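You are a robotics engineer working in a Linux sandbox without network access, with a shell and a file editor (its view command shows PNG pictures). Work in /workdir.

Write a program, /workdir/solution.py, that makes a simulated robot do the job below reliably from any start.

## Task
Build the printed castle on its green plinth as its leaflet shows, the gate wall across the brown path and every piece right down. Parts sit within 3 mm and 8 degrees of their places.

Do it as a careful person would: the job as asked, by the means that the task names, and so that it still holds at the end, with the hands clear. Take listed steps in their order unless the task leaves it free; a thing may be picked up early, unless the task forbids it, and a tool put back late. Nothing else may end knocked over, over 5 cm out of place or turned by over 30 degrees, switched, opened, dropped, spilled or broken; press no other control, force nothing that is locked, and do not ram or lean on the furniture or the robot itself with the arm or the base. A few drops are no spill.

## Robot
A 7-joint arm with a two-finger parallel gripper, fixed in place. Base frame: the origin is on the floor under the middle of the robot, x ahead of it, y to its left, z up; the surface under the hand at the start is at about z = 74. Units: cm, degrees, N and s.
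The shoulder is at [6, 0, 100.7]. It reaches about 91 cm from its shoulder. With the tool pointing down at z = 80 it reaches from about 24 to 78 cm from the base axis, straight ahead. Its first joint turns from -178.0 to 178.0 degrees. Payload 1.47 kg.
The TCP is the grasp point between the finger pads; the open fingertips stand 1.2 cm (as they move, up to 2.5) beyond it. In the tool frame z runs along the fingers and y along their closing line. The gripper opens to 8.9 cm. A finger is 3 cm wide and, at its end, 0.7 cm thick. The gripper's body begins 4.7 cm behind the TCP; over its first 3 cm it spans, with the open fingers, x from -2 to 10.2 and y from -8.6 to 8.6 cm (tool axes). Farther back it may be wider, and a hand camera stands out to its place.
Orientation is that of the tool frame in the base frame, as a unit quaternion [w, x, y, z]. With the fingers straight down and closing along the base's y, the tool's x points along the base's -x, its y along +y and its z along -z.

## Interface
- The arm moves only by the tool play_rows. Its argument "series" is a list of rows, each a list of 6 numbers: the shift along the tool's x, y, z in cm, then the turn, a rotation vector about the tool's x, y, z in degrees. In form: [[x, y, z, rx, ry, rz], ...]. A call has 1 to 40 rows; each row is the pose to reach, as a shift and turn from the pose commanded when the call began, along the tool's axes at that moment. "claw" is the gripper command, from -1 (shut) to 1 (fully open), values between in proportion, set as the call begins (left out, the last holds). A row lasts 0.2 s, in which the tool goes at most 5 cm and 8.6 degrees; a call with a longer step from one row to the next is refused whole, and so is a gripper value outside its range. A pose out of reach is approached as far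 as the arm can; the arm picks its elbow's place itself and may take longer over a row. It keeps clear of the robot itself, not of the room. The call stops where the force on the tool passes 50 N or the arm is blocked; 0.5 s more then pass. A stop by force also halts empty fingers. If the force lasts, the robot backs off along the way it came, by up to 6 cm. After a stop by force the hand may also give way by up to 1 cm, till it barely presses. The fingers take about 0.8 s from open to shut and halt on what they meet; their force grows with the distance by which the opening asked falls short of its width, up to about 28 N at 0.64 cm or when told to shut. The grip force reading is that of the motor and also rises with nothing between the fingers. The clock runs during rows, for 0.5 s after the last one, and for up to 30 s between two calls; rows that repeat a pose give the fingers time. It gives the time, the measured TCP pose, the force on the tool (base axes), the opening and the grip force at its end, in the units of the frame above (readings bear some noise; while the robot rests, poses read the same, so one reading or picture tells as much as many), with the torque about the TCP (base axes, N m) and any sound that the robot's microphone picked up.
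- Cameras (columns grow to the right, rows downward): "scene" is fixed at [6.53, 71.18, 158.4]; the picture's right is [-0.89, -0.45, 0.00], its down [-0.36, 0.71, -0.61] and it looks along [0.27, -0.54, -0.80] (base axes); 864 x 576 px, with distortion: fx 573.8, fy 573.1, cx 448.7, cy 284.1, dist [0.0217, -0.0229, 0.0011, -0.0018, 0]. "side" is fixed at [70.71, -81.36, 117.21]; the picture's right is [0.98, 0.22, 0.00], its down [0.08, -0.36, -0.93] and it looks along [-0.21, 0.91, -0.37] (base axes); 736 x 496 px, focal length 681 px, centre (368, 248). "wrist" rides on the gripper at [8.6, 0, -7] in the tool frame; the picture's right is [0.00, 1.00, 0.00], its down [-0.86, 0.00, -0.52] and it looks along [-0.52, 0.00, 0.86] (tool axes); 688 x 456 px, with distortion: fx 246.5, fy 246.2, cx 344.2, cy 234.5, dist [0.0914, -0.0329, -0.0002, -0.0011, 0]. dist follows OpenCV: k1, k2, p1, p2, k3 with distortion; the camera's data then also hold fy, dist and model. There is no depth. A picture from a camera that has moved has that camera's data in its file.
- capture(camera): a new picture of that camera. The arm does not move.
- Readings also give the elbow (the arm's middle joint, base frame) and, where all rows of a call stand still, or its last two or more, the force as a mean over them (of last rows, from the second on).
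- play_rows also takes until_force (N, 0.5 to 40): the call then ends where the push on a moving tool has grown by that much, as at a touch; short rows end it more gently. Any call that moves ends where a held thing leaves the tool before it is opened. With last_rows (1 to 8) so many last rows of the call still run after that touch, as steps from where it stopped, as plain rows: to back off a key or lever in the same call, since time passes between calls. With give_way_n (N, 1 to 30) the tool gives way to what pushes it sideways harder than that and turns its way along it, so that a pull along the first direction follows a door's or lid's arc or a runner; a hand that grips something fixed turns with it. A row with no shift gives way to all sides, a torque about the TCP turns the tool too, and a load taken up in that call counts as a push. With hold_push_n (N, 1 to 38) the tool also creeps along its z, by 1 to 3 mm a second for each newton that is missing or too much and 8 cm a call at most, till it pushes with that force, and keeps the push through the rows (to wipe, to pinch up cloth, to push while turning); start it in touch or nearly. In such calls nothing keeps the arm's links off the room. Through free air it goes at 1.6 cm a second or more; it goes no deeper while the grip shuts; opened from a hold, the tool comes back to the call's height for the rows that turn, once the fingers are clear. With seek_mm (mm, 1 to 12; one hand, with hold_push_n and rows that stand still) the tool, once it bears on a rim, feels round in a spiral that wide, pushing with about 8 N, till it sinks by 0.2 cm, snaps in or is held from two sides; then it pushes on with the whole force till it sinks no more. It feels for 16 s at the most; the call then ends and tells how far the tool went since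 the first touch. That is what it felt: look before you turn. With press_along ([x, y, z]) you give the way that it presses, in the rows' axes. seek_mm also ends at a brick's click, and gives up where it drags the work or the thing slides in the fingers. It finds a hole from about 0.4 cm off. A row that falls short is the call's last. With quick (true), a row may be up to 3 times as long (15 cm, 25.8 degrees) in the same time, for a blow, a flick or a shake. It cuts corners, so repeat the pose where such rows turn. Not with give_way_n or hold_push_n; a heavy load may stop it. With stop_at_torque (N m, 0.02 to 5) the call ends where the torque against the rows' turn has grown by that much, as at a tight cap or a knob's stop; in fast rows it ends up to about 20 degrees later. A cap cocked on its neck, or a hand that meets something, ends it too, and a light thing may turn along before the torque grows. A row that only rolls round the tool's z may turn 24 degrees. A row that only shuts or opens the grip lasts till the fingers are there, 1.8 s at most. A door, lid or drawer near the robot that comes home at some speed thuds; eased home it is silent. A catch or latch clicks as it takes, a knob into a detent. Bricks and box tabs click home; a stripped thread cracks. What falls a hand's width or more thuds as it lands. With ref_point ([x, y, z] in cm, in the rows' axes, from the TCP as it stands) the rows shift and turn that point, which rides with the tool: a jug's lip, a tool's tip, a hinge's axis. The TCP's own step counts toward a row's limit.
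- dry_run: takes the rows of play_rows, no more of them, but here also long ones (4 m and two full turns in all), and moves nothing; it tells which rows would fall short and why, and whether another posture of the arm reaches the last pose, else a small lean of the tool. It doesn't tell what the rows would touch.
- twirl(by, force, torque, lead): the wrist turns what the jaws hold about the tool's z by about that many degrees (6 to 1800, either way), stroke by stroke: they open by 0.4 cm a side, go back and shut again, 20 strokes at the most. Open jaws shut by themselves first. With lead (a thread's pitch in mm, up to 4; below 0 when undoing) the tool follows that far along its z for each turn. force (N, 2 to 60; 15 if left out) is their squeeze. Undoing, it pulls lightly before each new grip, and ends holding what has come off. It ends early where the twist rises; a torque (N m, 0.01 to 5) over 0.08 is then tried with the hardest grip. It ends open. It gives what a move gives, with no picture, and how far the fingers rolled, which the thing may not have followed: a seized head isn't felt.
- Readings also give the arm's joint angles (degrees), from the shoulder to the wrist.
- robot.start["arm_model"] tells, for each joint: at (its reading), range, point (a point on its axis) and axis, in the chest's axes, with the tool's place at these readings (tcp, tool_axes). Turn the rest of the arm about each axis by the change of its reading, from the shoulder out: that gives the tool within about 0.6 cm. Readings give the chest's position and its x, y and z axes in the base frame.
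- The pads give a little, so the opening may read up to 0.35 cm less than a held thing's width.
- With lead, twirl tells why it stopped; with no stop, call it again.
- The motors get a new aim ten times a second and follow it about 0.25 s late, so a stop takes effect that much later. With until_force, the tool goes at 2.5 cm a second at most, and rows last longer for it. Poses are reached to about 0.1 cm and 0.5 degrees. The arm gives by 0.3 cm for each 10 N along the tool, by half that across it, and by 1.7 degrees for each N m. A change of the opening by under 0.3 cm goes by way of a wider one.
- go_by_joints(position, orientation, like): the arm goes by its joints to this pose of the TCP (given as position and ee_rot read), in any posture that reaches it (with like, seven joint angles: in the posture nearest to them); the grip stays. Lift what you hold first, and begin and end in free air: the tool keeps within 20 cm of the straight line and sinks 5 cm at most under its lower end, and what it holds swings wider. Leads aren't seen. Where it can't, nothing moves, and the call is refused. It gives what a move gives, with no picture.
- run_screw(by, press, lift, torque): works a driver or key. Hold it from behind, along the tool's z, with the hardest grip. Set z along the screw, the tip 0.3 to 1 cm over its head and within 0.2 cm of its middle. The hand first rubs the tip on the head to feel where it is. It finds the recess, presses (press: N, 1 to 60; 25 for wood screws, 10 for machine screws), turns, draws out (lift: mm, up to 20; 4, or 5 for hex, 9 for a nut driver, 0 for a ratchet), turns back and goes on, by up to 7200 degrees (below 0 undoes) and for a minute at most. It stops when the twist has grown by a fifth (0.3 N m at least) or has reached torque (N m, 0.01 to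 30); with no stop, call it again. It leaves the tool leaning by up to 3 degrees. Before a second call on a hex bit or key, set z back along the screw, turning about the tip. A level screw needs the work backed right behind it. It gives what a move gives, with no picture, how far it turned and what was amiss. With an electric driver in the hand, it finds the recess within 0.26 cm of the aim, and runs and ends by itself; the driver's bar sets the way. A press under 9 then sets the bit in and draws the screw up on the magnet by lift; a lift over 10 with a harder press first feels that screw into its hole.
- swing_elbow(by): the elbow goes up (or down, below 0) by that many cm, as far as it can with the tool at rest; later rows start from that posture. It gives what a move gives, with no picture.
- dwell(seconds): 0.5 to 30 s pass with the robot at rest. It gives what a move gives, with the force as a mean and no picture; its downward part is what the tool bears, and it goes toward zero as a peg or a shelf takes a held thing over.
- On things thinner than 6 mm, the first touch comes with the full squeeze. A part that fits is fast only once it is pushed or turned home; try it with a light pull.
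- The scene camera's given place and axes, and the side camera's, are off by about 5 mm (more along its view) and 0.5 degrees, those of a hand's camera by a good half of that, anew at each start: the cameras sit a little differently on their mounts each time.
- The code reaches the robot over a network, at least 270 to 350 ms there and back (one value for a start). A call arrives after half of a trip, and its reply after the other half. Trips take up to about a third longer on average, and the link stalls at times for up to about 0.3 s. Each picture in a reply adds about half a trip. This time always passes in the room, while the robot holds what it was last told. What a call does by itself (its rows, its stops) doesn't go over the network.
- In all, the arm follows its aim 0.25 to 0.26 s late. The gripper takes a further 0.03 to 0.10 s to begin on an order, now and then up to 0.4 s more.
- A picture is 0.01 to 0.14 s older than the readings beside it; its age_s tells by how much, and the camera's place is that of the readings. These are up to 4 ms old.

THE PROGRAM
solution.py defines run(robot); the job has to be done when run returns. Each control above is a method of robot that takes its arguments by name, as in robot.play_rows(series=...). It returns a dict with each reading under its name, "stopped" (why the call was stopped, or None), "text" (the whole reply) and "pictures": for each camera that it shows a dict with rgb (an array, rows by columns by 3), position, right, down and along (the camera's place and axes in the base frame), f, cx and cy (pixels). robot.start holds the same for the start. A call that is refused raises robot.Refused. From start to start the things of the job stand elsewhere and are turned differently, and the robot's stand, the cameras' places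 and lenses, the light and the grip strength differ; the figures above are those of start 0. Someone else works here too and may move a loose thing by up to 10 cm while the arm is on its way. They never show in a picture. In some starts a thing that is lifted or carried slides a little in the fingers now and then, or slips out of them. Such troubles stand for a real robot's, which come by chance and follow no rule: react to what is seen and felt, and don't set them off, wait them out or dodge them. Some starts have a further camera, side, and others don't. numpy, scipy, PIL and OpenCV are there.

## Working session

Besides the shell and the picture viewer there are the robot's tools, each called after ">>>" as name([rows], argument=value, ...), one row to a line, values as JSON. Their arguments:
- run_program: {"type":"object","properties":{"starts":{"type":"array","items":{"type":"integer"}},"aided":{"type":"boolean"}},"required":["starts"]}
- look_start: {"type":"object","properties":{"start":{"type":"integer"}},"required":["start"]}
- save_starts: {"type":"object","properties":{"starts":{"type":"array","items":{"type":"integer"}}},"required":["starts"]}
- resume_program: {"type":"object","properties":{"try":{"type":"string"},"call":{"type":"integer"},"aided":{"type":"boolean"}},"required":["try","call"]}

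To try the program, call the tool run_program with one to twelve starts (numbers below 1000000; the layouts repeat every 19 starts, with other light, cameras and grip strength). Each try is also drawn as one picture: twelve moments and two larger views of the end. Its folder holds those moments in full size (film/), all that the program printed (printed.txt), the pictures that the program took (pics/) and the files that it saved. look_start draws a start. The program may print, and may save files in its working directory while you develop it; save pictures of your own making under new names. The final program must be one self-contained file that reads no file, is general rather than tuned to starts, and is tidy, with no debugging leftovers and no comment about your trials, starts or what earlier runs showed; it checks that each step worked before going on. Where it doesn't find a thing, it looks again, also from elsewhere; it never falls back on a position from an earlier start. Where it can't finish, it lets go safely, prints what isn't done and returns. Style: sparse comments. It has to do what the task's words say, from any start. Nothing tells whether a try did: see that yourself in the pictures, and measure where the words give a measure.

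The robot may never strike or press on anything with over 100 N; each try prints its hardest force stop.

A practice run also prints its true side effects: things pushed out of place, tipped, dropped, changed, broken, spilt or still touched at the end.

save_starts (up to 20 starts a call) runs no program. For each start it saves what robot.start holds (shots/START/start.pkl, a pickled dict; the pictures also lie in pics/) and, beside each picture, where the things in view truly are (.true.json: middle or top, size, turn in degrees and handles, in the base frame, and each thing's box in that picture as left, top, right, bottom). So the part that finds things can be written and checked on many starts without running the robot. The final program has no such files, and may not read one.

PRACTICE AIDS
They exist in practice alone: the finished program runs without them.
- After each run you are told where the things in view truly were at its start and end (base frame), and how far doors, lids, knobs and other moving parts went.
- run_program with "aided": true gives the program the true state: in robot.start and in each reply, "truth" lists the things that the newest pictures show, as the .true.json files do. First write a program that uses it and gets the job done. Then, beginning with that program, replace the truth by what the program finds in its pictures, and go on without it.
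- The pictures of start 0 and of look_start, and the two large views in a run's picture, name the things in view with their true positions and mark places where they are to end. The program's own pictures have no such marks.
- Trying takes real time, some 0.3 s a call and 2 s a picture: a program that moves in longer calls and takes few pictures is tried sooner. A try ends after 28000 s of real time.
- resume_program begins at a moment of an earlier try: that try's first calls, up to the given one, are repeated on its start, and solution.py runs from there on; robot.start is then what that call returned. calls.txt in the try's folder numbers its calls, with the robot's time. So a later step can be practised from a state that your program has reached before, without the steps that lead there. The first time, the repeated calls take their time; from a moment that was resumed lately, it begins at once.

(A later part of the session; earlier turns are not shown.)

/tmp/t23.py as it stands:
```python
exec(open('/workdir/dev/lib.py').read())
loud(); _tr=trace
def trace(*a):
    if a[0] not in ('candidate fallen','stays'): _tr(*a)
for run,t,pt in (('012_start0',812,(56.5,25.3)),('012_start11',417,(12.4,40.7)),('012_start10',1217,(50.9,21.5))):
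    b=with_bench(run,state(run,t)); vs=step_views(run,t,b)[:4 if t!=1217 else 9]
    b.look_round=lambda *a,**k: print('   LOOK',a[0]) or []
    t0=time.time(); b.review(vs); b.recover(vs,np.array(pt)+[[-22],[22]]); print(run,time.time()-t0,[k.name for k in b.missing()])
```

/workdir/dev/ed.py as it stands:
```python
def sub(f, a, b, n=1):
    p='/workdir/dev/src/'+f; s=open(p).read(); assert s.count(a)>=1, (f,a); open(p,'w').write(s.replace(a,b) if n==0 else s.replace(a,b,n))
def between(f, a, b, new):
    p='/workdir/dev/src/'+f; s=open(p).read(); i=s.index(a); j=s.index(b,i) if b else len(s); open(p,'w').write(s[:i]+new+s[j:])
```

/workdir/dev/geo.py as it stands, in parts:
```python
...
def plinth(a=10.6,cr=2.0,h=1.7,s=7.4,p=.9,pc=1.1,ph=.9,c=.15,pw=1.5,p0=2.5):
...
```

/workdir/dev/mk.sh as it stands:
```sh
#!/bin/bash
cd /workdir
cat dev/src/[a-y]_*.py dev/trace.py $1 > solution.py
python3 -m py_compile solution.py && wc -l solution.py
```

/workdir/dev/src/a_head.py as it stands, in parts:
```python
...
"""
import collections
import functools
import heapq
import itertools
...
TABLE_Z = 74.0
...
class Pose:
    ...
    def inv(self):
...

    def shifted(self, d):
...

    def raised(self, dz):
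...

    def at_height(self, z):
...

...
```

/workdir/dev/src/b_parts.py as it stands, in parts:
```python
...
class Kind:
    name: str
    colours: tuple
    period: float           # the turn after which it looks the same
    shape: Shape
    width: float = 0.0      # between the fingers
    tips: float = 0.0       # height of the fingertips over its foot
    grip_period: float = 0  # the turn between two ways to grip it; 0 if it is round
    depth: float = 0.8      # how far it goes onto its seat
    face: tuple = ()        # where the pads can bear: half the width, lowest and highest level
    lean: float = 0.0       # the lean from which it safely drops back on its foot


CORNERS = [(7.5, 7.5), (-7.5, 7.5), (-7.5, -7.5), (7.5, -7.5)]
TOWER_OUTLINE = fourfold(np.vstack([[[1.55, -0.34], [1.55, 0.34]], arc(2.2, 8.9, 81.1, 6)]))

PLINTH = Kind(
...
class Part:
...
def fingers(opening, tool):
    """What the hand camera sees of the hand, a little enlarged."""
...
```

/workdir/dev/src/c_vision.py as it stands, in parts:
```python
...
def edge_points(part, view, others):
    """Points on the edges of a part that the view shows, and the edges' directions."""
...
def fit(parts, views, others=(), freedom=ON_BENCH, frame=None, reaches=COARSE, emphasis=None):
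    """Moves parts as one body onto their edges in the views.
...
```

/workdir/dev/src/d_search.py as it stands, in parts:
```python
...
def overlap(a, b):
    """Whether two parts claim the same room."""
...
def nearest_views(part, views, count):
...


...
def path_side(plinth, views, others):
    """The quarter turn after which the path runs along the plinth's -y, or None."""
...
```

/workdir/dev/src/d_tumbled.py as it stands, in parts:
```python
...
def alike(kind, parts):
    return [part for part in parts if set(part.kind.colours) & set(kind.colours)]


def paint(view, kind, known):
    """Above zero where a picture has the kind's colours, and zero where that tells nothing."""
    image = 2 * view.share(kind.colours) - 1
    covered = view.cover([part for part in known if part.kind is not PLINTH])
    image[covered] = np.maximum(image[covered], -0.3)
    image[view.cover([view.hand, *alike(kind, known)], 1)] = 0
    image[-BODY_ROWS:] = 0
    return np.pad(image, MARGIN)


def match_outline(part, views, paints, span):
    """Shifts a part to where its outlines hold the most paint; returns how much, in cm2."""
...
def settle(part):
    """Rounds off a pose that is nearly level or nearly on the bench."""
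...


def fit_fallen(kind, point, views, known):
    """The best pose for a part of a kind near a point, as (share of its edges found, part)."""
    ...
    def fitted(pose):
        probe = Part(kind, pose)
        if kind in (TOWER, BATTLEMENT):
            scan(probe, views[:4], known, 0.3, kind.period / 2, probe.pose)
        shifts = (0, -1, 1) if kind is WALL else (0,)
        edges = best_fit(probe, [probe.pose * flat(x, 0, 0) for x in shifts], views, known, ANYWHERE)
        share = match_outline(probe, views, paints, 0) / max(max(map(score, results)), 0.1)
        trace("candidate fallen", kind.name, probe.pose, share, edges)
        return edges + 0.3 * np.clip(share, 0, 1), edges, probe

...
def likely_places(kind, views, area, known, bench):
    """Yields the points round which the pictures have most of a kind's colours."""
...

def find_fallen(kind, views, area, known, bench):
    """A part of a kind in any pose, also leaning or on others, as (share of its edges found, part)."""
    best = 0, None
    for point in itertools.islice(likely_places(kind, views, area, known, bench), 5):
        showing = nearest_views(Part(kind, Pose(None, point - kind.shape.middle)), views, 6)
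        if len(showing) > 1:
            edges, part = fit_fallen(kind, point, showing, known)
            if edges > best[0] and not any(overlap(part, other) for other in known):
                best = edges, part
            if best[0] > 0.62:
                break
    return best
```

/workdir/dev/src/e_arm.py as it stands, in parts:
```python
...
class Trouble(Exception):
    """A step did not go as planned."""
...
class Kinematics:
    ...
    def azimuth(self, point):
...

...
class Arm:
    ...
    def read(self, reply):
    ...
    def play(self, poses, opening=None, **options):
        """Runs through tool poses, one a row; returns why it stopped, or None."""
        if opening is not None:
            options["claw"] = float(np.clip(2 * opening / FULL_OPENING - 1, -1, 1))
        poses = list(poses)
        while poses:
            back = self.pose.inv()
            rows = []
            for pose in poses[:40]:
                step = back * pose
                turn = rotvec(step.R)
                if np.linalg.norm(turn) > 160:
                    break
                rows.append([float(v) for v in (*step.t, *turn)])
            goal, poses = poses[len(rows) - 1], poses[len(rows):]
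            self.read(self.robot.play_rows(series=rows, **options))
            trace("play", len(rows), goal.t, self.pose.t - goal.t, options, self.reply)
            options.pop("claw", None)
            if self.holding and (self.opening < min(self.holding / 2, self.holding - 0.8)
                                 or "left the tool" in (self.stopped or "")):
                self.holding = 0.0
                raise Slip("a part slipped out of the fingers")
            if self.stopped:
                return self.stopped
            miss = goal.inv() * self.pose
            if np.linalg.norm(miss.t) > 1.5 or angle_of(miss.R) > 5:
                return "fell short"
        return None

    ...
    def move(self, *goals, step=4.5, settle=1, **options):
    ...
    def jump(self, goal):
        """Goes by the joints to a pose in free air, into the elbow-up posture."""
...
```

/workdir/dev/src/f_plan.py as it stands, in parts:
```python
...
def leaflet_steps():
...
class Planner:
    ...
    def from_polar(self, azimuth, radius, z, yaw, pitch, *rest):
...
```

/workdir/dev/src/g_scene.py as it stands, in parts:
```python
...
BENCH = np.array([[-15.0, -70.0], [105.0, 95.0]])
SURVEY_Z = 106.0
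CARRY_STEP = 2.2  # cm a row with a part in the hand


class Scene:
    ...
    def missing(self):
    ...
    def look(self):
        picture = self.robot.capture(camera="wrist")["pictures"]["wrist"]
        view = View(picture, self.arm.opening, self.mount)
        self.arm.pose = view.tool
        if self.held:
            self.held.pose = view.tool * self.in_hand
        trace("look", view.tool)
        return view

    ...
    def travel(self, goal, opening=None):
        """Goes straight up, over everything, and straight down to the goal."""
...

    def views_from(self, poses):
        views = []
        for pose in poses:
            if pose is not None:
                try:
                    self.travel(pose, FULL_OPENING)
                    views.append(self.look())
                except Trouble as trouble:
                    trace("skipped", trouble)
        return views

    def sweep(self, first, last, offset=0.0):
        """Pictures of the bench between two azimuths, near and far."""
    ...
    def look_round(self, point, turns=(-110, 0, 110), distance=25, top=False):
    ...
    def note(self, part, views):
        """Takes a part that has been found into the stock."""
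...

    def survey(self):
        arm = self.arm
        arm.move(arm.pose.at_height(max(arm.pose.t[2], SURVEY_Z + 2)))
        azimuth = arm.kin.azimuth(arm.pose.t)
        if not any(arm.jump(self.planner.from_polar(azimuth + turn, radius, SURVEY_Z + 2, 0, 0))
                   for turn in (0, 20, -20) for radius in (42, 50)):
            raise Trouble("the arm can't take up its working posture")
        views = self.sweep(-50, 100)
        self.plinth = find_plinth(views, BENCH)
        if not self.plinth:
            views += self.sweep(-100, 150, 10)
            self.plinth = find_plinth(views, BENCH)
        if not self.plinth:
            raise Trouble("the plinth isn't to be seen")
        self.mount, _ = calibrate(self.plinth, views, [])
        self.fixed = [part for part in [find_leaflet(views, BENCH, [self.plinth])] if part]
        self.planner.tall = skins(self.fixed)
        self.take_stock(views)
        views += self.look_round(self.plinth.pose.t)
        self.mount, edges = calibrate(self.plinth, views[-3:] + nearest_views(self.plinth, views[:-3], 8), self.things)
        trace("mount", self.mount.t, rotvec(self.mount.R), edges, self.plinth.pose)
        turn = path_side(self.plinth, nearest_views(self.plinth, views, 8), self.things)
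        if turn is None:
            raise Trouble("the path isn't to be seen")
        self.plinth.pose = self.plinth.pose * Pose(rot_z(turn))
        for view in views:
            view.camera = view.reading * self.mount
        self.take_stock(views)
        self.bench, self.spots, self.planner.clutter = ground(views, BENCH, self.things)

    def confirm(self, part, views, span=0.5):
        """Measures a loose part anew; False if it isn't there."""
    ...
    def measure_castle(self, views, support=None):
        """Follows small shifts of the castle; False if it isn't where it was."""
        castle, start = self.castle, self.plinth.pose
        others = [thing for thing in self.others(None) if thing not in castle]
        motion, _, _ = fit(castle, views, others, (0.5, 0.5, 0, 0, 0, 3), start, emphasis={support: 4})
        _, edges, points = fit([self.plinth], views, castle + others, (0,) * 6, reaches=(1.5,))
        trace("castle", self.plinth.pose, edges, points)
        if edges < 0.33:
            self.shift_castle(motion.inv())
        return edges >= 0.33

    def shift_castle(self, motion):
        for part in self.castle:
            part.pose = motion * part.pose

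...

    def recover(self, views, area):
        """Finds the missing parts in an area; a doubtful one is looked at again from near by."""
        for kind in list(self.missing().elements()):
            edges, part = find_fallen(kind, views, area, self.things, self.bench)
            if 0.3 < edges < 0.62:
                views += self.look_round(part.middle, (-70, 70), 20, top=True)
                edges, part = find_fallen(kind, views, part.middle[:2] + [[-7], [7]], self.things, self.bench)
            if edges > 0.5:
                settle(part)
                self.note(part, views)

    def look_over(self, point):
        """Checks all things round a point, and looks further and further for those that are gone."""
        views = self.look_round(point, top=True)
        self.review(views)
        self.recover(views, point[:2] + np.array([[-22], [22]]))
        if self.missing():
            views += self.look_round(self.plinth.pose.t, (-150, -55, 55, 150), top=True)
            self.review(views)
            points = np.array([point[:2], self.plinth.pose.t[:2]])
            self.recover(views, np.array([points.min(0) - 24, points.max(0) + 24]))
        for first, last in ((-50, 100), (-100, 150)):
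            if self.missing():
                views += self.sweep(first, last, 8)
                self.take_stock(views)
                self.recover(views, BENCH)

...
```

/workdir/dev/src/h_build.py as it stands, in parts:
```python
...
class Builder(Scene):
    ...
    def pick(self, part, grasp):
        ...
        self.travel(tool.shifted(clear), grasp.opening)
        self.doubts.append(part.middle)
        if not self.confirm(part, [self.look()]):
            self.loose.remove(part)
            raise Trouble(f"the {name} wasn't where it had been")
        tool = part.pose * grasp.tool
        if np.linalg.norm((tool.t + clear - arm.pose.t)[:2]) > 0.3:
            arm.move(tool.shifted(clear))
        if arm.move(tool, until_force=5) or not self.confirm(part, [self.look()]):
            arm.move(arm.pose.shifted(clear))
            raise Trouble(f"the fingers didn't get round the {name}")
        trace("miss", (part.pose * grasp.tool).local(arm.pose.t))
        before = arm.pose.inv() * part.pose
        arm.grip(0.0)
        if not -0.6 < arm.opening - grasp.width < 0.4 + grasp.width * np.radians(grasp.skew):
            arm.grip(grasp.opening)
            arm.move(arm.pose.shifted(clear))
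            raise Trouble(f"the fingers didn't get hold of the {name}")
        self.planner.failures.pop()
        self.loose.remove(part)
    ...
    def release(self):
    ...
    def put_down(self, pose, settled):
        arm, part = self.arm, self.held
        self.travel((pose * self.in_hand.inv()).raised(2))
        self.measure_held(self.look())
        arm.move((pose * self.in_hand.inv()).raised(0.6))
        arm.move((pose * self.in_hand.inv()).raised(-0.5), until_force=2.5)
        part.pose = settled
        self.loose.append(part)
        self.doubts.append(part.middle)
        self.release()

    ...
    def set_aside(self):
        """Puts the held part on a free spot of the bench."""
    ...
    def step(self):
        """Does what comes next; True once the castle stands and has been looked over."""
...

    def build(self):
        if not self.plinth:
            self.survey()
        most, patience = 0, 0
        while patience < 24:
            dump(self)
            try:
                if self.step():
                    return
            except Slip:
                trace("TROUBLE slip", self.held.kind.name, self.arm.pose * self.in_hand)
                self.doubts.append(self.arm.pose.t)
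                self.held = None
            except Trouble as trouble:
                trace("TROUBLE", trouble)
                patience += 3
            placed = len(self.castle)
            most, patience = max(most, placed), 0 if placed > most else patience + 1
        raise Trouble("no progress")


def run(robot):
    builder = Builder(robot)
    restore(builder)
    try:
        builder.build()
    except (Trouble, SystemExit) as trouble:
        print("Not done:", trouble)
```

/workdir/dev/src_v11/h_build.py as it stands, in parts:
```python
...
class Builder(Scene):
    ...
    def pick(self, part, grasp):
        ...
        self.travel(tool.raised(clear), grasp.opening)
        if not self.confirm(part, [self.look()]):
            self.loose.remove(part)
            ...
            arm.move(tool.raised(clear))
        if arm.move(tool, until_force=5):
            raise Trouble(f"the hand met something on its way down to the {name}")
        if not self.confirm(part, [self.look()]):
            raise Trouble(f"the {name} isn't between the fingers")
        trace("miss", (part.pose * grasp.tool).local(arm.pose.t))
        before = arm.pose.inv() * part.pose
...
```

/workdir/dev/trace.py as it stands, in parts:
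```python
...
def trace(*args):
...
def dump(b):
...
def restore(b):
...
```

View /workdir/v/m1.png

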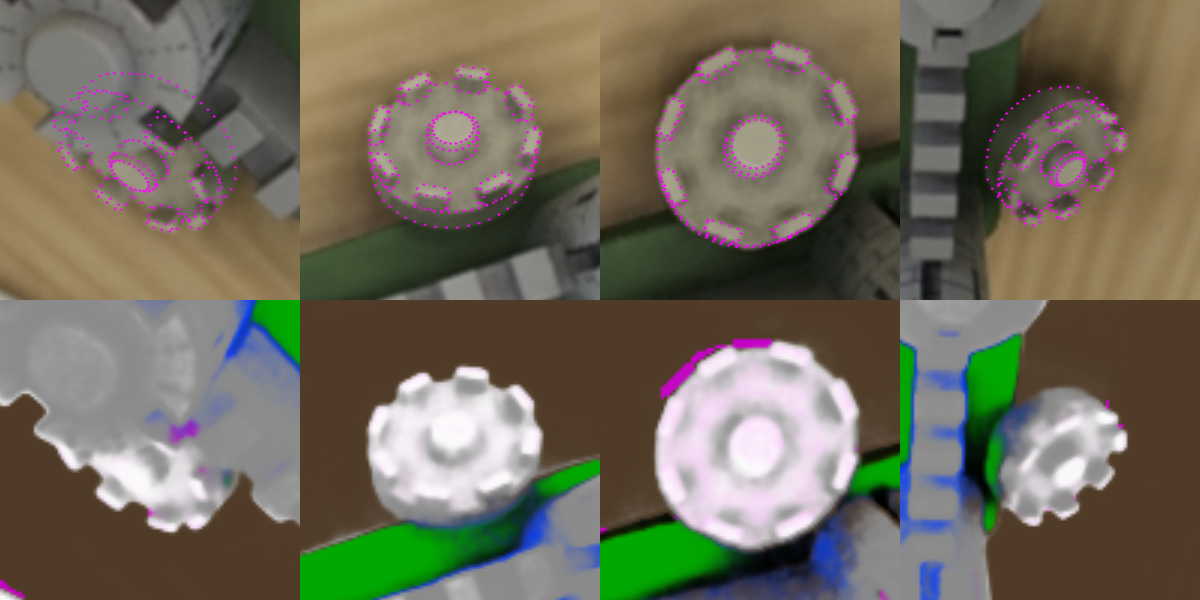

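```bash
cd /workdir && cat > /tmp/e1.py <<'EOF'
exec(open('/workdir/dev/ed.py').read())
sub('d_tumbled.py','''    image = 2 * view.share(kind.colours) - 1
''','''    shade = ["grey"] * ("white" in kind.colours)
    image = 2 * view.share({*kind.colours, *shade}) - 1
''')
sub('d_tumbled.py','''        share = match_outline(probe''','''        seen, whole = (sum(len(edge_points(probe, view, others)[0]) for view in views) for others in (known, []))
        edges *= min(1, seen / (0.3 * whole + 1))
        share = match_outline(probe''')
between('d_tumbled.py','def find_fallen(',None,'''def identify(kinds, point, views, known):
    """The part, of one of the kinds, that lies near a point, as (share of its edges found, part)."""
    best = 0, None
    for kind in kinds:
        showing = nearest_views(Part(kind, Pose(None, point - kind.shape.middle)), views, 6)
        if len(showing) > 1 and best[0] < 0.7:
            edges, part = fit_fallen(kind, point, showing, known)
            if edges > best[0] and not any(overlap(part, other) for other in known):
                best = edges, part
    return best


''')
sub('d_tumbled.py','''    return [part for part in parts if set(part.kind.colours) & set(kind.colours)]
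''','''    return [part for part in parts if part.kind.resembles(kind)]
''')
sub('b_parts.py','''drops back on its foot

''','''drops back on its foot

    def resembles(self, other):
        return bool(set(self.colours) & set(other.colours))

''')
between('g_scene.py','    def recover(','    def look_over(','''    def recover(self, views, area):
        """Finds missing parts in an area, however they lie; a doubtful one is looked at from near by."""
        barren = []
        for kind in list(self.missing().elements()):
            for point in itertools.islice(likely_places(kind, views, area, self.things, self.bench), 6):
                if not self.missing()[kind]:
                    break
                if any(kind in kinds and np.linalg.norm(point - other) < 2.5 for kinds, other in barren):
                    continue
                kinds = [other for other in self.missing() if other.resembles(kind)]
                edges, part = identify(kinds, point, views, self.things)
                if 0.3 < edges < 0.62:
                    views += self.look_round(part.middle, (-70, 70), 20, top=True)
                    edges, part = identify(kinds, point, views, self.things)
                if edges > 0.5:
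                    settle(part)
                    self.note(part, views)
                    break
                barren.append((kinds, point))

''')
EOF
python3 /tmp/e1.py; OMP_NUM_THREADS=1 python3 /tmp/t23.py | grep -v gone
```

```text
    castle <52.68 18.65 74.00 yaw -45.1 tilt 0.0> 0.69 539
    candidate peak battlement [64.86, 24.58, 75.33] 0.69
    found battlement <63.87 23.97 75.02 yaw 56.2 tilt 27.8> 0.00
012_start0 5.471828460693359 []
    candidate peak tower [8.76, 41.69, 76.07] 0.81
    found tower <11.32 39.21 76.20 yaw -137.6 tilt 90.0> 0.00
    candidate peak turret [0.98, 55.11, 75.6] 0.96
    found turret <1.05 55.10 74.00 yaw 175.6 tilt 0.0> 0.00
012_start11 6.518762588500977 []
    castle <49.20 29.35 74.00 yaw -45.1 tilt 0.0> 0.45 1355
    candidate peak tower [51.53, 31.49, 78.78] 0.93
    found keep <48.84 29.11 79.75 yaw 37.9 tilt 104.0> 0.00
    candidate peak tower [58.42, 17.72, 75.43] 0.87
    found wall <58.46 20.28 75.88 yaw -12.6 tilt 95.6> -0.32
    candidate peak tower [41.36, 40.58, 75.09] 0.86
   LOOK [39.99 39.83 75.06]
    found wall <41.73 37.94 75.56 yaw -137.2 tilt 99.6> -0.34
    candidate peak wall [31.1, 34.49, 76.07] 0.86
   LOOK [32.02 35.19 76.23]
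    found tower <34.32 32.04 76.19 yaw 126.1 tilt 90.0> 0.00
    candidate peak wall [29.46, 31.53, 75.79] 0.67
   LOOK [28.9  31.23 75.77]
    candidate peak wall [56.88, 34.76, 77.45] 0.66
    found wall <55.92 35.26 75.65 yaw -32.5 tilt 0.0> -0.39
    candidate peak wall [29.46, 31.53, 75.79] 0.67
    candidate peak wall [72.77, 24.01, 79.45] 0.49
    found tower <75.71 23.91 74.00 yaw -168.1 tilt 0.0> 0.00
    candidate peak wall [29.46, 31.53, 75.79] 0.67
    candidate peak wall [49.22, 40.3, 75.14] 0.40
    candidate peak wall [59.88, 29.5, 75.3] 0.37
    candidate peak wall [39.06, 28.93, 76.68] 0.31
    candidate peak wall [31.28, 29.23, 86.16] 0.26
    candidate peak keep [29.31, 31.73, 75.49] 0.54
    candidate peak battlement [29.65, 31.0, 76.2] 0.75
    candidate peak battlement [29.16, 32.86, 74.7] 0.73
    candidate peak battlement [31.69, 31.52, 78.19] 0.60
   LOOK [28.7  31.31 75.39]
    candidate peak battlement [32.74, 32.9, 79.93] 0.47
    candidate peak battlement [30.9, 34.0, 78.4] 0.24
   LOOK [28.67 31.3  75.22]
    found battlement <28.46 31.28 74.09 yaw -125.2 tilt 11.1> 0.00
012_start10 453.2292535305023 ['tower', 'wall', 'turret']
```

```bash
cd /workdir && grep -h " mount " runs/01[012]*/trace.txt runs/009*/trace.txt | cut -c1-110; grep -h "wasn't where" runs/*/trace.txt | sort | uniq -c | head
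```

```text
 144 mount [-0.02, -0.25, -0.21] [0.31, -0.05, 0.17] 0.76 <52.65 18.67 74.00 yaw 45.0 tilt 0.0>
 141 mount [-0.01, 0.12, 0.12] [-0.03, -0.25, 0.19] 0.79 <49.19 29.31 74.00 yaw 45.0 tilt 0.0>
 146 mount [-0.32, 0.42, 0.44] [-0.0, -0.32, -0.24] 0.75 <56.08 22.77 74.00 yaw 44.7 tilt 0.0>
 145 mount [0.24, 0.14, 0.25] [-0.14, -0.03, -0.12] 0.81 <39.90 5.19 74.00 yaw -2.7 tilt 0.0>
 139 mount [-0.05, 0.1, -0.31] [0.03, 0.21, -0.18] 0.78 <59.77 25.76 74.00 yaw 45.0 tilt 0.0>
 141 mount [-0.05, -0.11, -0.78] [-0.09, -0.04, 0.46] 0.79 <55.55 0.99 74.00 yaw -0.0 tilt 0.0>
 143 mount [0.12, 0.26, -0.06] [-0.4, 0.14, 0.1] 0.78 <56.18 29.34 74.00 yaw 45.0 tilt 0.0>
 143 mount [0.03, -0.18, -0.26] [0.3, -0.04, -0.03] 0.73 <41.14 34.54 74.00 yaw 51.1 tilt 0.0>
 182 mount [-0.03, -0.24, -0.22] [0.34, -0.05, 0.17] 0.76 <52.65 18.68 74.00 yaw 45.0 tilt 0.0>
 184 mount [-0.1, -0.05, -0.24] [0.14, 0.03, -0.04] 0.72 <55.51 1.09 74.00 yaw -0.0 tilt 0.0>
 197 mount [-0.01, 0.11, 0.13] [-0.05, -0.26, 0.18] 0.78 <49.18 29.31 74.00 yaw 45.0 tilt 0.0>
 186 mount [0.06, -0.04, -0.55] [-0.08, 0.05, -0.08] 0.75 <50.16 30.75 74.00 yaw 48.6 tilt 0.0>
 178 mount [-0.34, 0.19, -0.01] [-0.08, -0.24, 0.15] 0.73 <52.41 19.47 74.00 yaw 46.0 tilt 0.0>
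 195 mount [-0.06, -0.11, -0.77] [-0.1, -0.04, 0.45] 0.78 <55.55 1.00 74.00 yaw 0.0 tilt 0.0>
 176 mount [0.02, -0.16, -0.27] [0.34, -0.04, -0.02] 0.72 <41.15 34.54 74.00 yaw 51.1 tilt 0.0>
 189 mount [-0.04, 0.09, 0.39] [-0.18, 0.07, 0.39] 0.73 <49.09 29.29 74.00 yaw 45.0 tilt 0.0>
 138 mount [-0.04, -0.25, -0.21] [0.32, -0.04, 0.15] 0.76 <52.65 18.68 74.00 yaw 45.0 tilt 0.0>
 135 mount [-0.36, 0.15, -0.02] [-0.12, -0.23, 0.15] 0.74 <52.41 19.47 74.00 yaw 46.0 tilt 0.0>
 136 mount [0.25, 0.13, 0.25] [-0.16, -0.02, -0.11] 0.81 <39.91 5.18 74.00 yaw 87.3 tilt 0.0>
 138 mount [-0.05, 0.11, -0.31] [0.06, 0.21, -0.2] 0.77 <59.77 25.77 74.00 yaw 45.0 tilt 0.0>
 135 mount [-0.04, -0.11, -0.77] [-0.11, -0.05, 0.46] 0.78 <55.54 0.99 74.00 yaw 0.0 tilt 0.0>
 143 mount [0.04, -0.01, 0.46] [-0.32, 0.03, -0.38] 0.72 <55.46 10.92 74.00 yaw 0.1 tilt 0.0>
 123 mount [0.12, 0.24, -0.06] [-0.44, 0.14, 0.11] 0.78 <56.18 29.33 74.00 yaw 45.0 tilt 0.0>
 141 mount [0.03, -0.17, -0.26] [0.31, -0.05, -0.03] 0.73 <41.15 34.53 74.00 yaw 51.1 tilt 0.0>
      1  174 TROUBLE the tower wasn't where it had been
      1  191 TROUBLE the tower wasn't where it had been
      1  209 TROUBLE the tower wasn't where it had been
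      1  312 TROUBLE the tower wasn't where it had been
      1  313 TROUBLE the tower wasn't where it had been
      1  320 TROUBLE the tower wasn't where it had been
      1  611 TROUBLE the keep wasn't where it had been
      1  878 TROUBLE the turret wasn't where it had been
      1  913 TROUBLE the turret wasn't where it had been
```

```bash
cd /workdir && cat > /tmp/e1.py <<'EOF'
exec(open('/workdir/dev/ed.py').read())
between('g_scene.py','    def recover(','    def look_over(','''    def recover(self, kind, views, area):
        """Finds a missing part, however it lies, by the colours of a kind; False if there is none."""
        for point in itertools.islice(likely_places(kind, views, area, self.things, self.bench), 5):
            kinds = [other for other in self.missing() if other.resembles(kind)]
            edges, part = identify(kinds, point, views, self.things)
            if 0.3 < edges < 0.62:
                views += self.look_round(part.middle, (-70, 70), 20, top=True)
                edges, part = identify(kinds, point, views, self.things)
            if edges > 0.5:
                settle(part)
                self.note(part, views)
                return True
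        return False

    def search(self, views, area):
        for kind in self.missing():
            while self.missing()[kind] and self.recover(kind, views, area):
                pass

''')
sub('g_scene.py','self.recover(views, ','self.search(views, ',0)
between('g_scene.py','    def survey(self):','        views = self.sweep(-50, 100)','''    def survey(self):
        self.plinth, self.loose, self.fixed, self.slots = None, [], [], leaflet_steps()
        self.arm.move(self.arm.pose.at_height(max(self.arm.pose.t[2], PARKING_Z)))
        self.straighten()
''')
sub('g_scene.py','''        turn = path_side(self.plinth, nearest_views(self.plinth, views, 8), self.things)
        if turn is None:
            raise Trouble("the path isn't to be seen")
''','''        turn = path_side(self.plinth, nearest_views(self.plinth, views, 8), self.things)
        if edges < 0.55 or turn is None:
            raise Trouble("the plinth and its path can't be made out")
''')
sub('g_scene.py','SURVEY_Z = 106.0\n','SURVEY_Z = 106.0\nPARKING_Z = 108.0\n')
sub('g_scene.py','''    def views_from(self, poses):''','''    def parking(self, turn=0, radius=42):
        return self.planner.from_polar(self.arm.kin.azimuth(self.arm.pose.t) + turn, radius, PARKING_Z, 0, 0)

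    def straighten(self):
        """From high over the bench, takes up the posture with the elbow up."""
        if not any(self.arm.jump(self.parking(turn, radius)) for turn in (0, 20, -20) for radius in (42, 50)):
            raise Trouble("the arm can't take up its working posture")

    def views_from(self, poses):''')
between('g_scene.py','        motion, _, _ = fit(castle','    def shift_castle','''        motion, edges, _ = fit(castle, views, others, (0.5, 0.5, 0, 0, 0, 3), start, emphasis={support: 4})
        _, plinth_edges, points = fit([self.plinth], views, castle + others, (0,) * 6, reaches=(2.5,))
        trace("castle", self.plinth.pose, edges, plinth_edges, points)
        if max(edges, plinth_edges) < 0.42:
            self.shift_castle(motion.inv())
            return False
        return True

''')
sub('h_build.py','''        if arm.move(tool, until_force=5) or not self.confirm(part, [self.look()]):
            arm.move(arm.pose.shifted(clear))
            raise Trouble(f"the fingers didn't get round the {name}")
''','''        if arm.move(tool, until_force=5):
            arm.move(arm.pose.shifted(clear))
            raise Trouble(f"the fingers didn't get round the {name}")
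        self.confirm(part, [self.look()])
''')
sub('h_build.py','''        if self.held:
            self.set_aside()
        elif self.doubts''','''        if not len(self.bench):
            self.survey()
        elif self.held:
            self.set_aside()
        elif abs(self.arm.joints[2]) > 60:
            self.travel(self.parking())
            self.straighten()
        elif self.doubts''')
between('h_build.py','    def build(self):',None,'''    def build(self):
        most, idle = 0, 0
        while idle < 30:
            dump(self)
            try:
                if self.step():
                    return
            except Slip:
                trace("TROUBLE slip", self.held.kind.name, self.arm.pose * self.in_hand)
                print(f"The {self.held.kind.name} has slipped out of the fingers.")
                self.doubts.append(self.arm.pose.t)
                self.held = None
            except Trouble as trouble:
                trace("TROUBLE", trouble)
                print(f"Setback: {trouble}.")
                idle += 3 if self.doubts or len(self.bench) else 9
            placed = len(self.castle)
            most, idle = max(most, placed), 0 if placed > most else idle + 1

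    def withdraw(self):
        """Sets down what the hand holds and takes the hand away."""
        if self.held:
            with contextlib.suppress(Trouble):
                self.set_aside()
        if self.held:
            with contextlib.suppress(Trouble):
                self.arm.move(self.arm.pose.at_height(TABLE_Z + 2), until_force=2.5)
            self.release()
        try:
            self.travel(self.parking())
        except Trouble:
            self.arm.move(self.arm.pose.at_height(PARKING_Z))


def run(robot):
    builder = Builder(robot)
    restore(builder)
    try:
        builder.build()
    finally:
        builder.withdraw()
    left = [slot.name for slot in builder.slots if not slot.part]
    print("Not in place: " + ", ".join(left) + "." if left else "The castle stands.")
''')
sub('h_build.py','idle += 3 if self.doubts or len(self.bench) else 9','idle += 3')
sub('a_head.py','import collections\n','import collections\nimport contextlib\n')
sub('e_arm.py','''            self.read(self.robot.play_rows(series=rows, **options))
''','''            try:
                self.read(self.robot.play_rows(series=rows, **options))
            except self.robot.Refused as why:
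                raise Trouble(f"a move was refused ({why})") from why
''')
sub('h_build.py','''        arm.move((pose * self.in_hand.inv()).raised(-0.5), until_force=2.5)
''','''        if not arm.move((pose * self.in_hand.inv()).raised(-1.2), until_force=2.5):
            self.spots = self.spots[np.linalg.norm((self.spots - pose.t)[:, :2], axis=1) > 8]
            raise Trouble(f"the {part.kind.name} didn't come down on the bench")
''')
EOF
python3 /tmp/e1.py; grep -n "drop" dev/src/f_plan.py; grep -h "2.5}" runs/012*/trace.txt | sed 's/.*stop=//' | cut -c1-60 | sort | uniq -c
```

```text
135:                drop = max(0, 0.15 - lowest(tool, boxes))
136:                if drop <= 0.9 * (kind is FLAG) and lowest(tool, boxes[8:]) > 0.8:
137:                    cost = abs(pitch / 45) ** 3 + 3 * (lean / (kind.lean + 1)) ** 2 + 3 * drop
138:                    yield Move(grasp, grasp.cost + cost + 8 * left, left, released.raised(drop), lying(level))
     44 stopped in row 2: the force on the tool changed by as much a
```

```bash
cd /workdir && dev/mk.sh
```

```text
2086 solution.py
```

>>> run_program(starts=[13,14,15,16,17,18,28,30,101,102,103,104])

```text
start 13: the program ran to its end; ended at 1161 s after 537 calls; force stops 0; side effects: none; picture: runs/013_start13/film.png
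truly, at the start (base frame, cm): castle plinth middle [40.3, 35.3, 75.3], turned -42.0 degrees; round tower middle [32.8, 12.4, 77.9], turned -144.0 degrees; tower battlement middle [23.6, 27.9, 75.2], turned 18.0 degrees; pointed turret middle [10.0, 66.0, 77.0], turned 178.0 degrees; round tower middle [27.6, 46.9, 77.9], turned -112.0 degrees; tower battlement middle [36.5, 57.3, 75.2], turned -87.0 degrees; pointed turret middle [19.6, 36.3, 77.0], turned 67.0 degrees; round tower middle [31.3, 70.1, 77.9], turned -57.0 degrees; tower battlement middle [17.4, 55.3, 75.2], turned -66.0 degrees; pointed turret middle [9.6, 40.9, 77.0], turned -40.0 degrees; round tower middle [24.4, 72.7, 77.9], turned -124.0 degrees; tower battlement middle [4.8, 46.2, 75.2], turned -110.0 degrees; pointed turret middle [27.9, 62.5, 77.0], turned -49.0 degrees; plain wall middle [45.9, 13.8, 76.6], turned -45.0 degrees; plain wall middle [53.5, 22.7, 76.6], turned 73.0 degrees; plain wall middle [64.6, 23.2, 76.6], turned 63.0 degrees
truly, at the end (base frame, cm): castle plinth middle [40.3, 35.3, 75.3], turned -42.0 degrees; round tower middle [39.7, 46.0, 79.5], turned -132.0 degrees; tower battlement middle [50.9, 36.0, 83.8], turned 48.0 degrees; pointed turret middle [40.9, 24.9, 87.1], turned -132.0 degrees; round tower middle [50.9, 36.0, 79.5], turned -132.0 degrees; tower battlement middle [39.7, 46.0, 83.8], turned -132.0 degrees; pointed turret middle [50.9, 36.0, 87.1], turned 49.0 degrees; round tower middle [29.7, 34.8, 79.5], turned -131.0 degrees; tower battlement middle [29.7, 34.8, 83.8], turned -87.0 degrees; pointed turret middle [29.7, 34.8, 87.1], turned -41.0 degrees; round tower middle [40.9, 24.8, 79.5], turned -132.0 degrees; tower battlement middle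 [40.9, 24.8, 83.8], turned -176.0 degrees; pointed turret middle [39.7, 46.0, 87.1], turned -43.0 degrees; plain wall middle [34.7, 40.4, 78.2], turned 48.0 degrees; plain wall middle [45.3, 41.0, 78.2], turned -42.0 degrees; plain wall middle [45.8, 30.4, 78.2], turned 48.0 degrees
The turret has slipped out of the fingers.
Setback: the flag can't be gripped.
Setback: the flag can't be gripped.
Setback: the flag can't be gripped.
Setback: the flag can't be gripped.
Setback: the flag can't be gripped.
Setback: the flag can't be gripped.
Setback: the flag can't be gripped.
Setback: the flag can't be gripped.
Not in place: flag.

start 14: the program ran to its end; ended at 836 s after 402 calls; force stops 0; side effects: none; picture: runs/013_start14/film.png
truly, at the start (base frame, cm): castle plinth middle [42.8, 28.5, 75.3], turned 135.0 degrees; round tower middle [23.8, 33.3, 77.9], turned 24.0 degrees; tower battlement middle [14.7, 46.3, 75.2], turned -144.0 degrees; pointed turret middle [26.7, 46.4, 77.0], turned 33.0 degrees; round tower middle [35.1, 43.4, 77.9], turned 7.0 degrees; tower battlement middle [13.8, 64.2, 75.2], turned -75.0 degrees; pointed turret middle [25.7, 68.2, 77.0], turned 86.0 degrees; round tower middle [45.9, 47.7, 77.9], turned 166.0 degrees; tower battlement middle [32.0, 54.8, 75.2], turned -61.0 degrees; pointed turret middle [20.8, 56.1, 77.0], turned -91.0 degrees; round tower middle [44.9, 56.7, 77.9], turned -42.0 degrees; tower battlement middle [37.6, 62.2, 75.2], turned 43.0 degrees; pointed turret middle [63.1, 38.3, 77.0], turned -119.0 degrees; plain wall middle [55.7, 8.8, 76.6], turned -34.0 degrees; plain wall middle [59.2, 17.9, 76.6], turned -171.0 degrees; plain wall middle [75.8, 19.8, 76.6], turned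 32.0 degrees
truly, at the end (base frame, cm): castle plinth middle [42.8, 28.5, 75.3], turned 135.0 degrees; round tower middle [53.4, 28.6, 79.5], turned 46.0 degrees; tower battlement middle [42.9, 17.9, 83.8], turned -180.0 degrees; pointed turret middle [42.9, 18.0, 87.1], turned -42.0 degrees; round tower middle [32.2, 28.4, 79.5], turned 44.0 degrees; tower battlement middle [42.8, 39.1, 83.8], turned -135.0 degrees; pointed turret middle [42.8, 39.2, 87.1], turned 46.0 degrees; round tower middle [42.9, 17.9, 79.5], turned -134.0 degrees; tower battlement middle [32.2, 28.4, 83.8], turned -89.0 degrees; pointed turret middle [53.5, 28.6, 87.1], turned -135.0 degrees; round tower middle [42.8, 39.1, 79.5], turned -45.0 degrees; tower battlement middle [53.4, 28.6, 83.8], turned 1.0 degrees; pointed turret middle [32.3, 28.5, 87.1], turned -45.0 degrees; plain wall middle [48.1, 23.3, 78.2], turned 45.0 degrees; plain wall middle [37.6, 23.2, 78.2], turned 136.0 degrees; plain wall middle [37.5, 33.7, 78.2], turned 46.0 degrees
Setback: the tower wasn't where it had been.
Setback: the flag can't be gripped.
Setback: the flag can't be gripped.
Setback: the flag can't be gripped.
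Setback: the flag can't be gripped.
Setback: the flag can't be gripped.
Setback: the flag can't be gripped.
Setback: the flag can't be gripped.
Setback: the flag can't be gripped.
Not in place: flag.

start 15: the simulator could not run this start; take another

start 16: the program ran to its end; ended at 1034 s after 477 calls; force stops 0; side effects: none; picture: runs/013_start16/film.png
truly, at the start (base frame, cm): castle plinth middle [52.5, 16.9, 75.3], turned -50.0 degrees; round tower middle [39.0, 7.1, 77.9], turned -5.0 degrees; tower battlement middle [30.5, 20.8, 75.2], turned -62.0 degrees; pointed turret middle [21.4, 48.0, 77.0], turned 41.0 degrees; round tower middle [47.5, 56.4, 77.9], turned 133.0 degrees; tower battlement middle [13.1, 32.4, 75.2], turned -52.0 degrees; pointed turret middle [39.5, 60.2, 77.0], turned -91.0 degrees; round tower middle [32.8, 31.8, 77.9], turned 20.0 degrees; tower battlement middle [33.6, 46.4, 75.2], turned 161.0 degrees; pointed turret middle [41.4, 50.6, 77.0], turned 66.0 degrees; round tower middle [62.9, 30.8, 77.9], turned 111.0 degrees; tower battlement middle [47.3, 43.3, 75.2], turned 84.0 degrees; pointed turret middle [23.1, 39.5, 77.0], turned 54.0 degrees; plain wall middle [59.9, -6.4, 76.6], turned -48.0 degrees; plain wall middle [66.3, -2.9, 76.6], turned -35.0 degrees; plain wall middle [70.0, 4.5, 76.6], turned 114.0 degrees
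truly, at the end (base frame, cm): castle plinth middle [52.5, 16.9, 75.3], turned -50.0 degrees; round tower middle [63.1, 16.0, 79.5], turned 40.0 degrees; tower battlement middle [63.1, 16.1, 83.8], turned -94.0 degrees; pointed turret middle [42.1, 17.7, 87.1], turned -49.0 degrees; round tower middle [51.7, 6.3, 79.5], turned 130.0 degrees; tower battlement middle [51.8, 6.3, 83.8], turned -140.0 degrees; pointed turret middle [51.8, 6.3, 87.1], turned -139.0 degrees; round tower middle [42.0, 17.7, 79.5], turned 40.0 degrees; tower battlement middle [42.0, 17.7, 83.8], turned 130.0 degrees; pointed turret middle [63.2, 16.1, 87.1], turned 39.0 degrees; round tower middle [53.4, 27.4, 79.5], turned 131.0 degrees; tower battlement middle [53.4, 27.5, 83.8], turned 41.0 degrees; pointed turret middle [53.5, 27.5, 87.1], turned 41.0 degrees; plain wall middle [57.4, 11.2, 78.2], turned 40.0 degrees; plain wall middle [47.8, 22.6, 78.2], turned 41.0 degrees; plain wall middle [58.3, 21.7, 78.2], turned 131.0 degrees
Setback: the tower wasn't where it had been.
The castle stands.

start 17: the simulator could not run this start; take another

start 18: the program ran to its end; ended at 1881 s after 868 calls; force stops 0; side effects: none; picture: runs/013_start18/film.png
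truly, at the start (base frame, cm): castle plinth middle [51.6, 25.3, 75.3], turned -40.0 degrees; round tower middle [18.5, 53.5, 77.9], turned 111.0 degrees; tower battlement middle [30.2, 29.8, 75.2], turned 56.0 degrees; pointed turret middle [23.7, 40.7, 77.0], turned 44.0 degrees; round tower middle [31.5, 17.5, 77.9], turned -111.0 degrees; tower battlement middle [7.8, 37.5, 75.2], turned 143.0 degrees; pointed turret middle [27.5, 46.4, 77.0], turned 87.0 degrees; round tower middle [18.3, 32.1, 77.9], turned 70.0 degrees; tower battlement middle [35.7, 37.7, 75.2], turned 58.0 degrees; pointed turret middle [11.4, 44.3, 77.0], turned 34.0 degrees; round tower middle [44.9, 60.6, 77.9], turned 143.0 degrees; tower battlement middle [48.6, 48.2, 75.2], turned -49.0 degrees; pointed turret middle [29.5, 63.4, 77.0], turned -152.0 degrees; plain wall middle [60.8, 2.2, 76.6], turned -56.0 degrees; plain wall middle [63.9, 6.9, 76.6], turned -36.0 degrees; plain wall middle [77.7, 15.2, 76.6], turned 55.0 degrees
truly, at the end (base frame, cm): castle plinth middle [51.6, 25.3, 75.3], turned -40.0 degrees; round tower middle [41.1, 24.4, 79.5], turned 140.0 degrees; tower battlement middle [50.7, 35.9, 83.8], turned 95.0 degrees; pointed turret middle [50.7, 35.9, 87.1], turned 49.0 degrees; round tower middle [62.2, 26.3, 79.5], turned -41.0 degrees; tower battlement middle [52.6, 14.8, 83.8], turned 50.0 degrees; pointed turret middle [62.3, 26.2, 87.1], turned 48.0 degrees; round tower middle [50.7, 35.9, 79.5], turned 140.0 degrees; tower battlement middle [62.3, 26.3, 83.8], turned 5.0 degrees; pointed turret middle [52.7, 14.8, 87.1], turned -39.0 degrees; round tower middle [52.6, 14.8, 79.5], turned 140.0 degrees; tower battlement middle [41.1, 24.4, 83.8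], turned -85.0 degrees; pointed turret middle [41.1, 24.5, 87.1], turned 140.0 degrees; plain wall middle [56.5, 31.1, 78.2], turned -39.0 degrees; plain wall middle [45.9, 30.2, 78.2], turned 50.0 degrees; plain wall middle [57.3, 20.5, 78.2], turned 50.0 degrees
Setback: the keep isn't to be seen.
Setback: the keep isn't to be seen.
The castle stands.

start 28: the simulator could not run this start; take another

start 30: the program ran to its end; ended at 1075 s after 508 calls; force stops 0; side effects: none; picture: runs/013_start30/film.png
truly, at the start (base frame, cm): castle plinth middle [50.2, 30.8, 75.3], turned -41.0 degrees; round tower middle [28.7, 32.4, 77.9], turned -164.0 degrees; tower battlement middle [46.3, 11.6, 75.2], turned 125.0 degrees; pointed turret middle [21.0, 44.6, 77.0], turned -27.0 degrees; round tower middle [33.9, 23.1, 77.9], turned -152.0 degrees; tower battlement middle [45.3, 54.5, 75.2], turned 39.0 degrees; pointed turret middle [34.7, 53.3, 77.0], turned -54.0 degrees; round tower middle [10.9, 40.8, 77.9], turned -49.0 degrees; tower battlement middle [25.4, 67.5, 75.2], turned -173.0 degrees; pointed turret middle [6.0, 48.7, 77.0], turned 93.0 degrees; round tower middle [31.6, 41.7, 77.9], turned -64.0 degrees; tower battlement middle [22.3, 36.5, 75.2], turned -135.0 degrees; pointed turret middle [27.5, 47.5, 77.0], turned 122.0 degrees; plain wall middle [57.5, 11.2, 76.6], turned -38.0 degrees; plain wall middle [66.6, 13.4, 76.6], turned -71.0 degrees; plain wall middle [69.6, 25.0, 76.6], turned -1.0 degrees
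truly, at the end (base frame, cm): castle plinth middle [50.2, 30.8, 75.3], turned -41.0 degrees; round tower middle [49.6, 41.4, 79.5], turned -131.0 degrees; tower battlement middle [60.9, 31.4, 83.8], turned 139.0 degrees; pointed turret middle [39.7, 30.1, 87.1], turned -41.0 degrees; round tower middle [60.8, 31.4, 79.5], turned -131.0 degrees; tower battlement middle [49.6, 41.4, 83.8], turned 49.0 degrees; pointed turret middle [60.9, 31.5, 87.1], turned -42.0 degrees; round tower middle [50.9, 20.2, 79.5], turned -41.0 degrees; tower battlement middle [50.9, 20.2, 83.8], turned 139.0 degrees; pointed turret middle [51.0, 20.3, 87.1], turned 49.0 degrees; round tower middle [39.7, 30.1, 79.5], turned -41.0 degrees; tower battlement middle [39.7, 30.1, 83.8], turned -176.0 degrees; pointed turret middle [49.6, 41.4, 87.1], turned 138.0 degrees; plain wall middle [44.7, 35.8, 78.2], turned 49.0 degrees; plain wall middle [56.0, 25.8, 78.2], turned 49.0 degrees; plain wall middle [55.3, 36.4, 78.2], turned -41.0 degrees
Setback: the flag can't be lined up with its seat.
The castle stands.

start 101: the simulator could not run this start; take another

start 102: the program ran to its end; ended at 990 s after 486 calls; force stops 0; side effects: none; picture: runs/013_start102/film.png
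truly, at the start (base frame, cm): castle plinth middle [56.2, 29.3, 75.3], turned -45.0 degrees; round tower middle [37.3, 53.9, 77.9], turned 33.0 degrees; tower battlement middle [29.6, 37.4, 75.2], turned 53.0 degrees; pointed turret middle [34.6, 43.7, 77.0], turned -2.0 degrees; round tower middle [17.9, 50.2, 77.9], turned -171.0 degrees; tower battlement middle [28.4, 66.6, 75.2], turned -95.0 degrees; pointed turret middle [38.8, 24.1, 77.0], turned 112.0 degrees; round tower middle [48.9, 49.0, 77.9], turned 28.0 degrees; tower battlement middle [41.8, 38.3, 75.2], turned -92.0 degrees; pointed turret middle [26.3, 54.1, 77.0], turned 8.0 degrees; round tower middle [39.9, 75.0, 77.9], turned 42.0 degrees; tower battlement middle [54.9, 62.5, 75.2], turned -152.0 degrees; pointed turret middle [41.6, 59.9, 77.0], turned 2.0 degrees; plain wall middle [64.9, 10.4, 76.6], turned -40.0 degrees; plain wall middle [69.4, 11.4, 76.6], turned -41.0 degrees; plain wall middle [77.8, 25.6, 76.6], turned 174.0 degrees
truly, at the end (base frame, cm): castle plinth middle [56.2, 29.3, 75.3], turned -45.0 degrees; round tower middle [56.2, 39.9, 79.5], turned 45.0 degrees; tower battlement middle [56.3, 39.9, 83.8], turned 45.0 degrees; pointed turret middle [66.7, 29.4, 87.1], turned -45.0 degrees; round tower middle [45.7, 29.3, 79.5], turned -135.0 degrees; tower battlement middle [45.7, 29.3, 83.8], turned -136.0 degrees; pointed turret middle [56.3, 40.0, 87.1], turned 47.0 degrees; round tower middle [66.8, 29.3, 79.5], turned 47.0 degrees; tower battlement middle [66.8, 29.4, 83.8], turned -180.0 degrees; pointed turret middle [56.2, 18.8, 87.1], turned -44.0 degrees; round tower middle [56.2, 18.8, 79.5], turned 135.0 degrees; tower battlement middle [56.2, 18.8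, 83.8], turned 180.0 degrees; pointed turret middle [45.7, 29.4, 87.1], turned -44.0 degrees; plain wall middle [51.0, 34.6, 78.2], turned 45.0 degrees; plain wall middle [61.6, 24.0, 78.2], turned 45.0 degrees; plain wall middle [61.6, 34.6, 78.2], turned 135.0 degrees
The castle stands.

start 103: the program ran to its end; ended at 978 s after 476 calls; force stops 0; side effects: none; picture: runs/013_start103/film.png
truly, at the start (base frame, cm): castle plinth middle [41.1, 34.5, 75.3], turned -39.0 degrees; round tower middle [16.5, 38.2, 77.9], turned 118.0 degrees; tower battlement middle [11.8, 44.3, 75.2], turned -45.0 degrees; pointed turret middle [1.5, 47.3, 77.0], turned 161.0 degrees; round tower middle [34.4, 71.8, 77.9], turned -103.0 degrees; tower battlement middle [9.2, 52.4, 75.2], turned 150.0 degrees; pointed turret middle [6.6, 62.3, 77.0], turned -69.0 degrees; round tower middle [17.9, 68.8, 77.9], turned -124.0 degrees; tower battlement middle [24.2, 43.6, 75.2], turned -32.0 degrees; pointed turret middle [29.4, 23.4, 77.0], turned -86.0 degrees; round tower middle [31.6, 50.4, 77.9], turned 69.0 degrees; tower battlement middle [26.8, 56.1, 75.2], turned -51.0 degrees; pointed turret middle [17.6, 59.5, 77.0], turned -158.0 degrees; plain wall middle [56.9, 20.9, 76.6], turned -37.0 degrees; plain wall middle [61.2, 5.6, 76.6], turned -121.0 degrees; plain wall middle [61.4, 25.4, 76.6], turned 155.0 degrees
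truly, at the end (base frame, cm): castle plinth middle [41.1, 34.5, 75.3], turned -39.0 degrees; round tower middle [40.0, 45.1, 79.5], turned 141.0 degrees; tower battlement middle [30.6, 33.4, 83.8], turned -87.0 degrees; pointed turret middle [30.6, 33.4, 87.1], turned 141.0 degrees; round tower middle [42.2, 24.0, 79.5], turned -129.0 degrees; tower battlement middle [42.2, 24.0, 83.8], turned 97.0 degrees; pointed turret middle [42.2, 24.1, 87.1], turned -131.0 degrees; round tower middle [30.5, 33.4, 79.5], turned -128.0 degrees; tower battlement middle [51.7, 35.6, 83.8], turned -84.0 degrees; pointed turret middle [51.8, 35.6, 87.1], turned -127.0 degrees; round tower middle [51.7, 35.6, 79.5], turned 51.0 degrees; tower battlement middle [40.0, 45.1, 83.8], turned -39.0 degrees; pointed turret middle [40.1, 45.1, 87.1], turned 139.0 degrees; plain wall middle [45.9, 40.3, 78.2], turned -39.0 degrees; plain wall middle [47.0, 29.9, 78.2], turned -129.0 degrees; plain wall middle [35.3, 39.3, 78.2], turned -129.0 degrees
The castle stands.

start 104: the program ran to its end; ended at 1374 s after 642 calls; force stops 0; side effects: none; picture: runs/013_start104/film.png
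truly, at the start (base frame, cm): castle plinth middle [49.1, 29.3, 75.3], turned -45.0 degrees; round tower middle [25.4, 31.4, 77.9], turned 86.0 degrees; tower battlement middle [4.8, 51.9, 75.2], turned 99.0 degrees; pointed turret middle [32.0, 25.8, 77.0], turned -168.0 degrees; round tower middle [40.5, 55.1, 77.9], turned -103.0 degrees; tower battlement middle [28.0, 62.4, 75.2], turned -145.0 degrees; pointed turret middle [48.0, 65.0, 77.0], turned -85.0 degrees; round tower middle [15.4, 42.1, 77.9], turned -2.0 degrees; tower battlement middle [35.5, 48.3, 75.2], turned -38.0 degrees; pointed turret middle [19.0, 49.8, 77.0], turned -56.0 degrees; round tower middle [60.0, 44.3, 77.9], turned 176.0 degrees; tower battlement middle [27.6, 42.2, 75.2], turned 58.0 degrees; pointed turret middle [35.3, 37.8, 77.0], turned -66.0 degrees; plain wall middle [57.4, 0.7, 76.6], turned -111.0 degrees; plain wall middle [61.0, 13.0, 76.6], turned -69.0 degrees; plain wall middle [71.5, 22.2, 76.6], turned -100.0 degrees
truly, at the end (base frame, cm): castle plinth middle [49.2, 29.3, 75.3], turned -45.0 degrees; round tower middle [49.2, 39.9, 79.5], turned 135.0 degrees; tower battlement middle [49.2, 18.8, 83.8], turned 45.0 degrees; pointed turret middle [49.2, 40.0, 87.1], turned 35.0 degrees; round tower middle [38.6, 29.4, 79.5], turned -44.0 degrees; tower battlement middle [38.6, 29.4, 83.8], turned -180.0 degrees; pointed turret middle [49.3, 18.8, 87.1], turned -128.0 degrees; round tower middle [49.2, 18.7, 79.5], turned 45.0 degrees; tower battlement middle [59.8, 29.4, 83.8], turned -45.0 degrees; pointed turret middle [38.6, 29.4, 87.1], turned -45.0 degrees; round tower middle [59.8, 29.4, 79.5], turned -135.0 degrees; tower battlement middle [49.2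, 40.0, 83.8], turned 0.0 degrees; pointed turret middle [59.8, 29.4, 87.1], turned -135.0 degrees; plain wall middle [54.5, 24.1, 78.2], turned -135.0 degrees; plain wall middle [54.5, 34.6, 78.2], turned -45.0 degrees; plain wall middle [43.9, 34.7, 78.2], turned -135.0 degrees
The wall has slipped out of the fingers.
Setback: the roof doesn't go down.
The castle stands.
```

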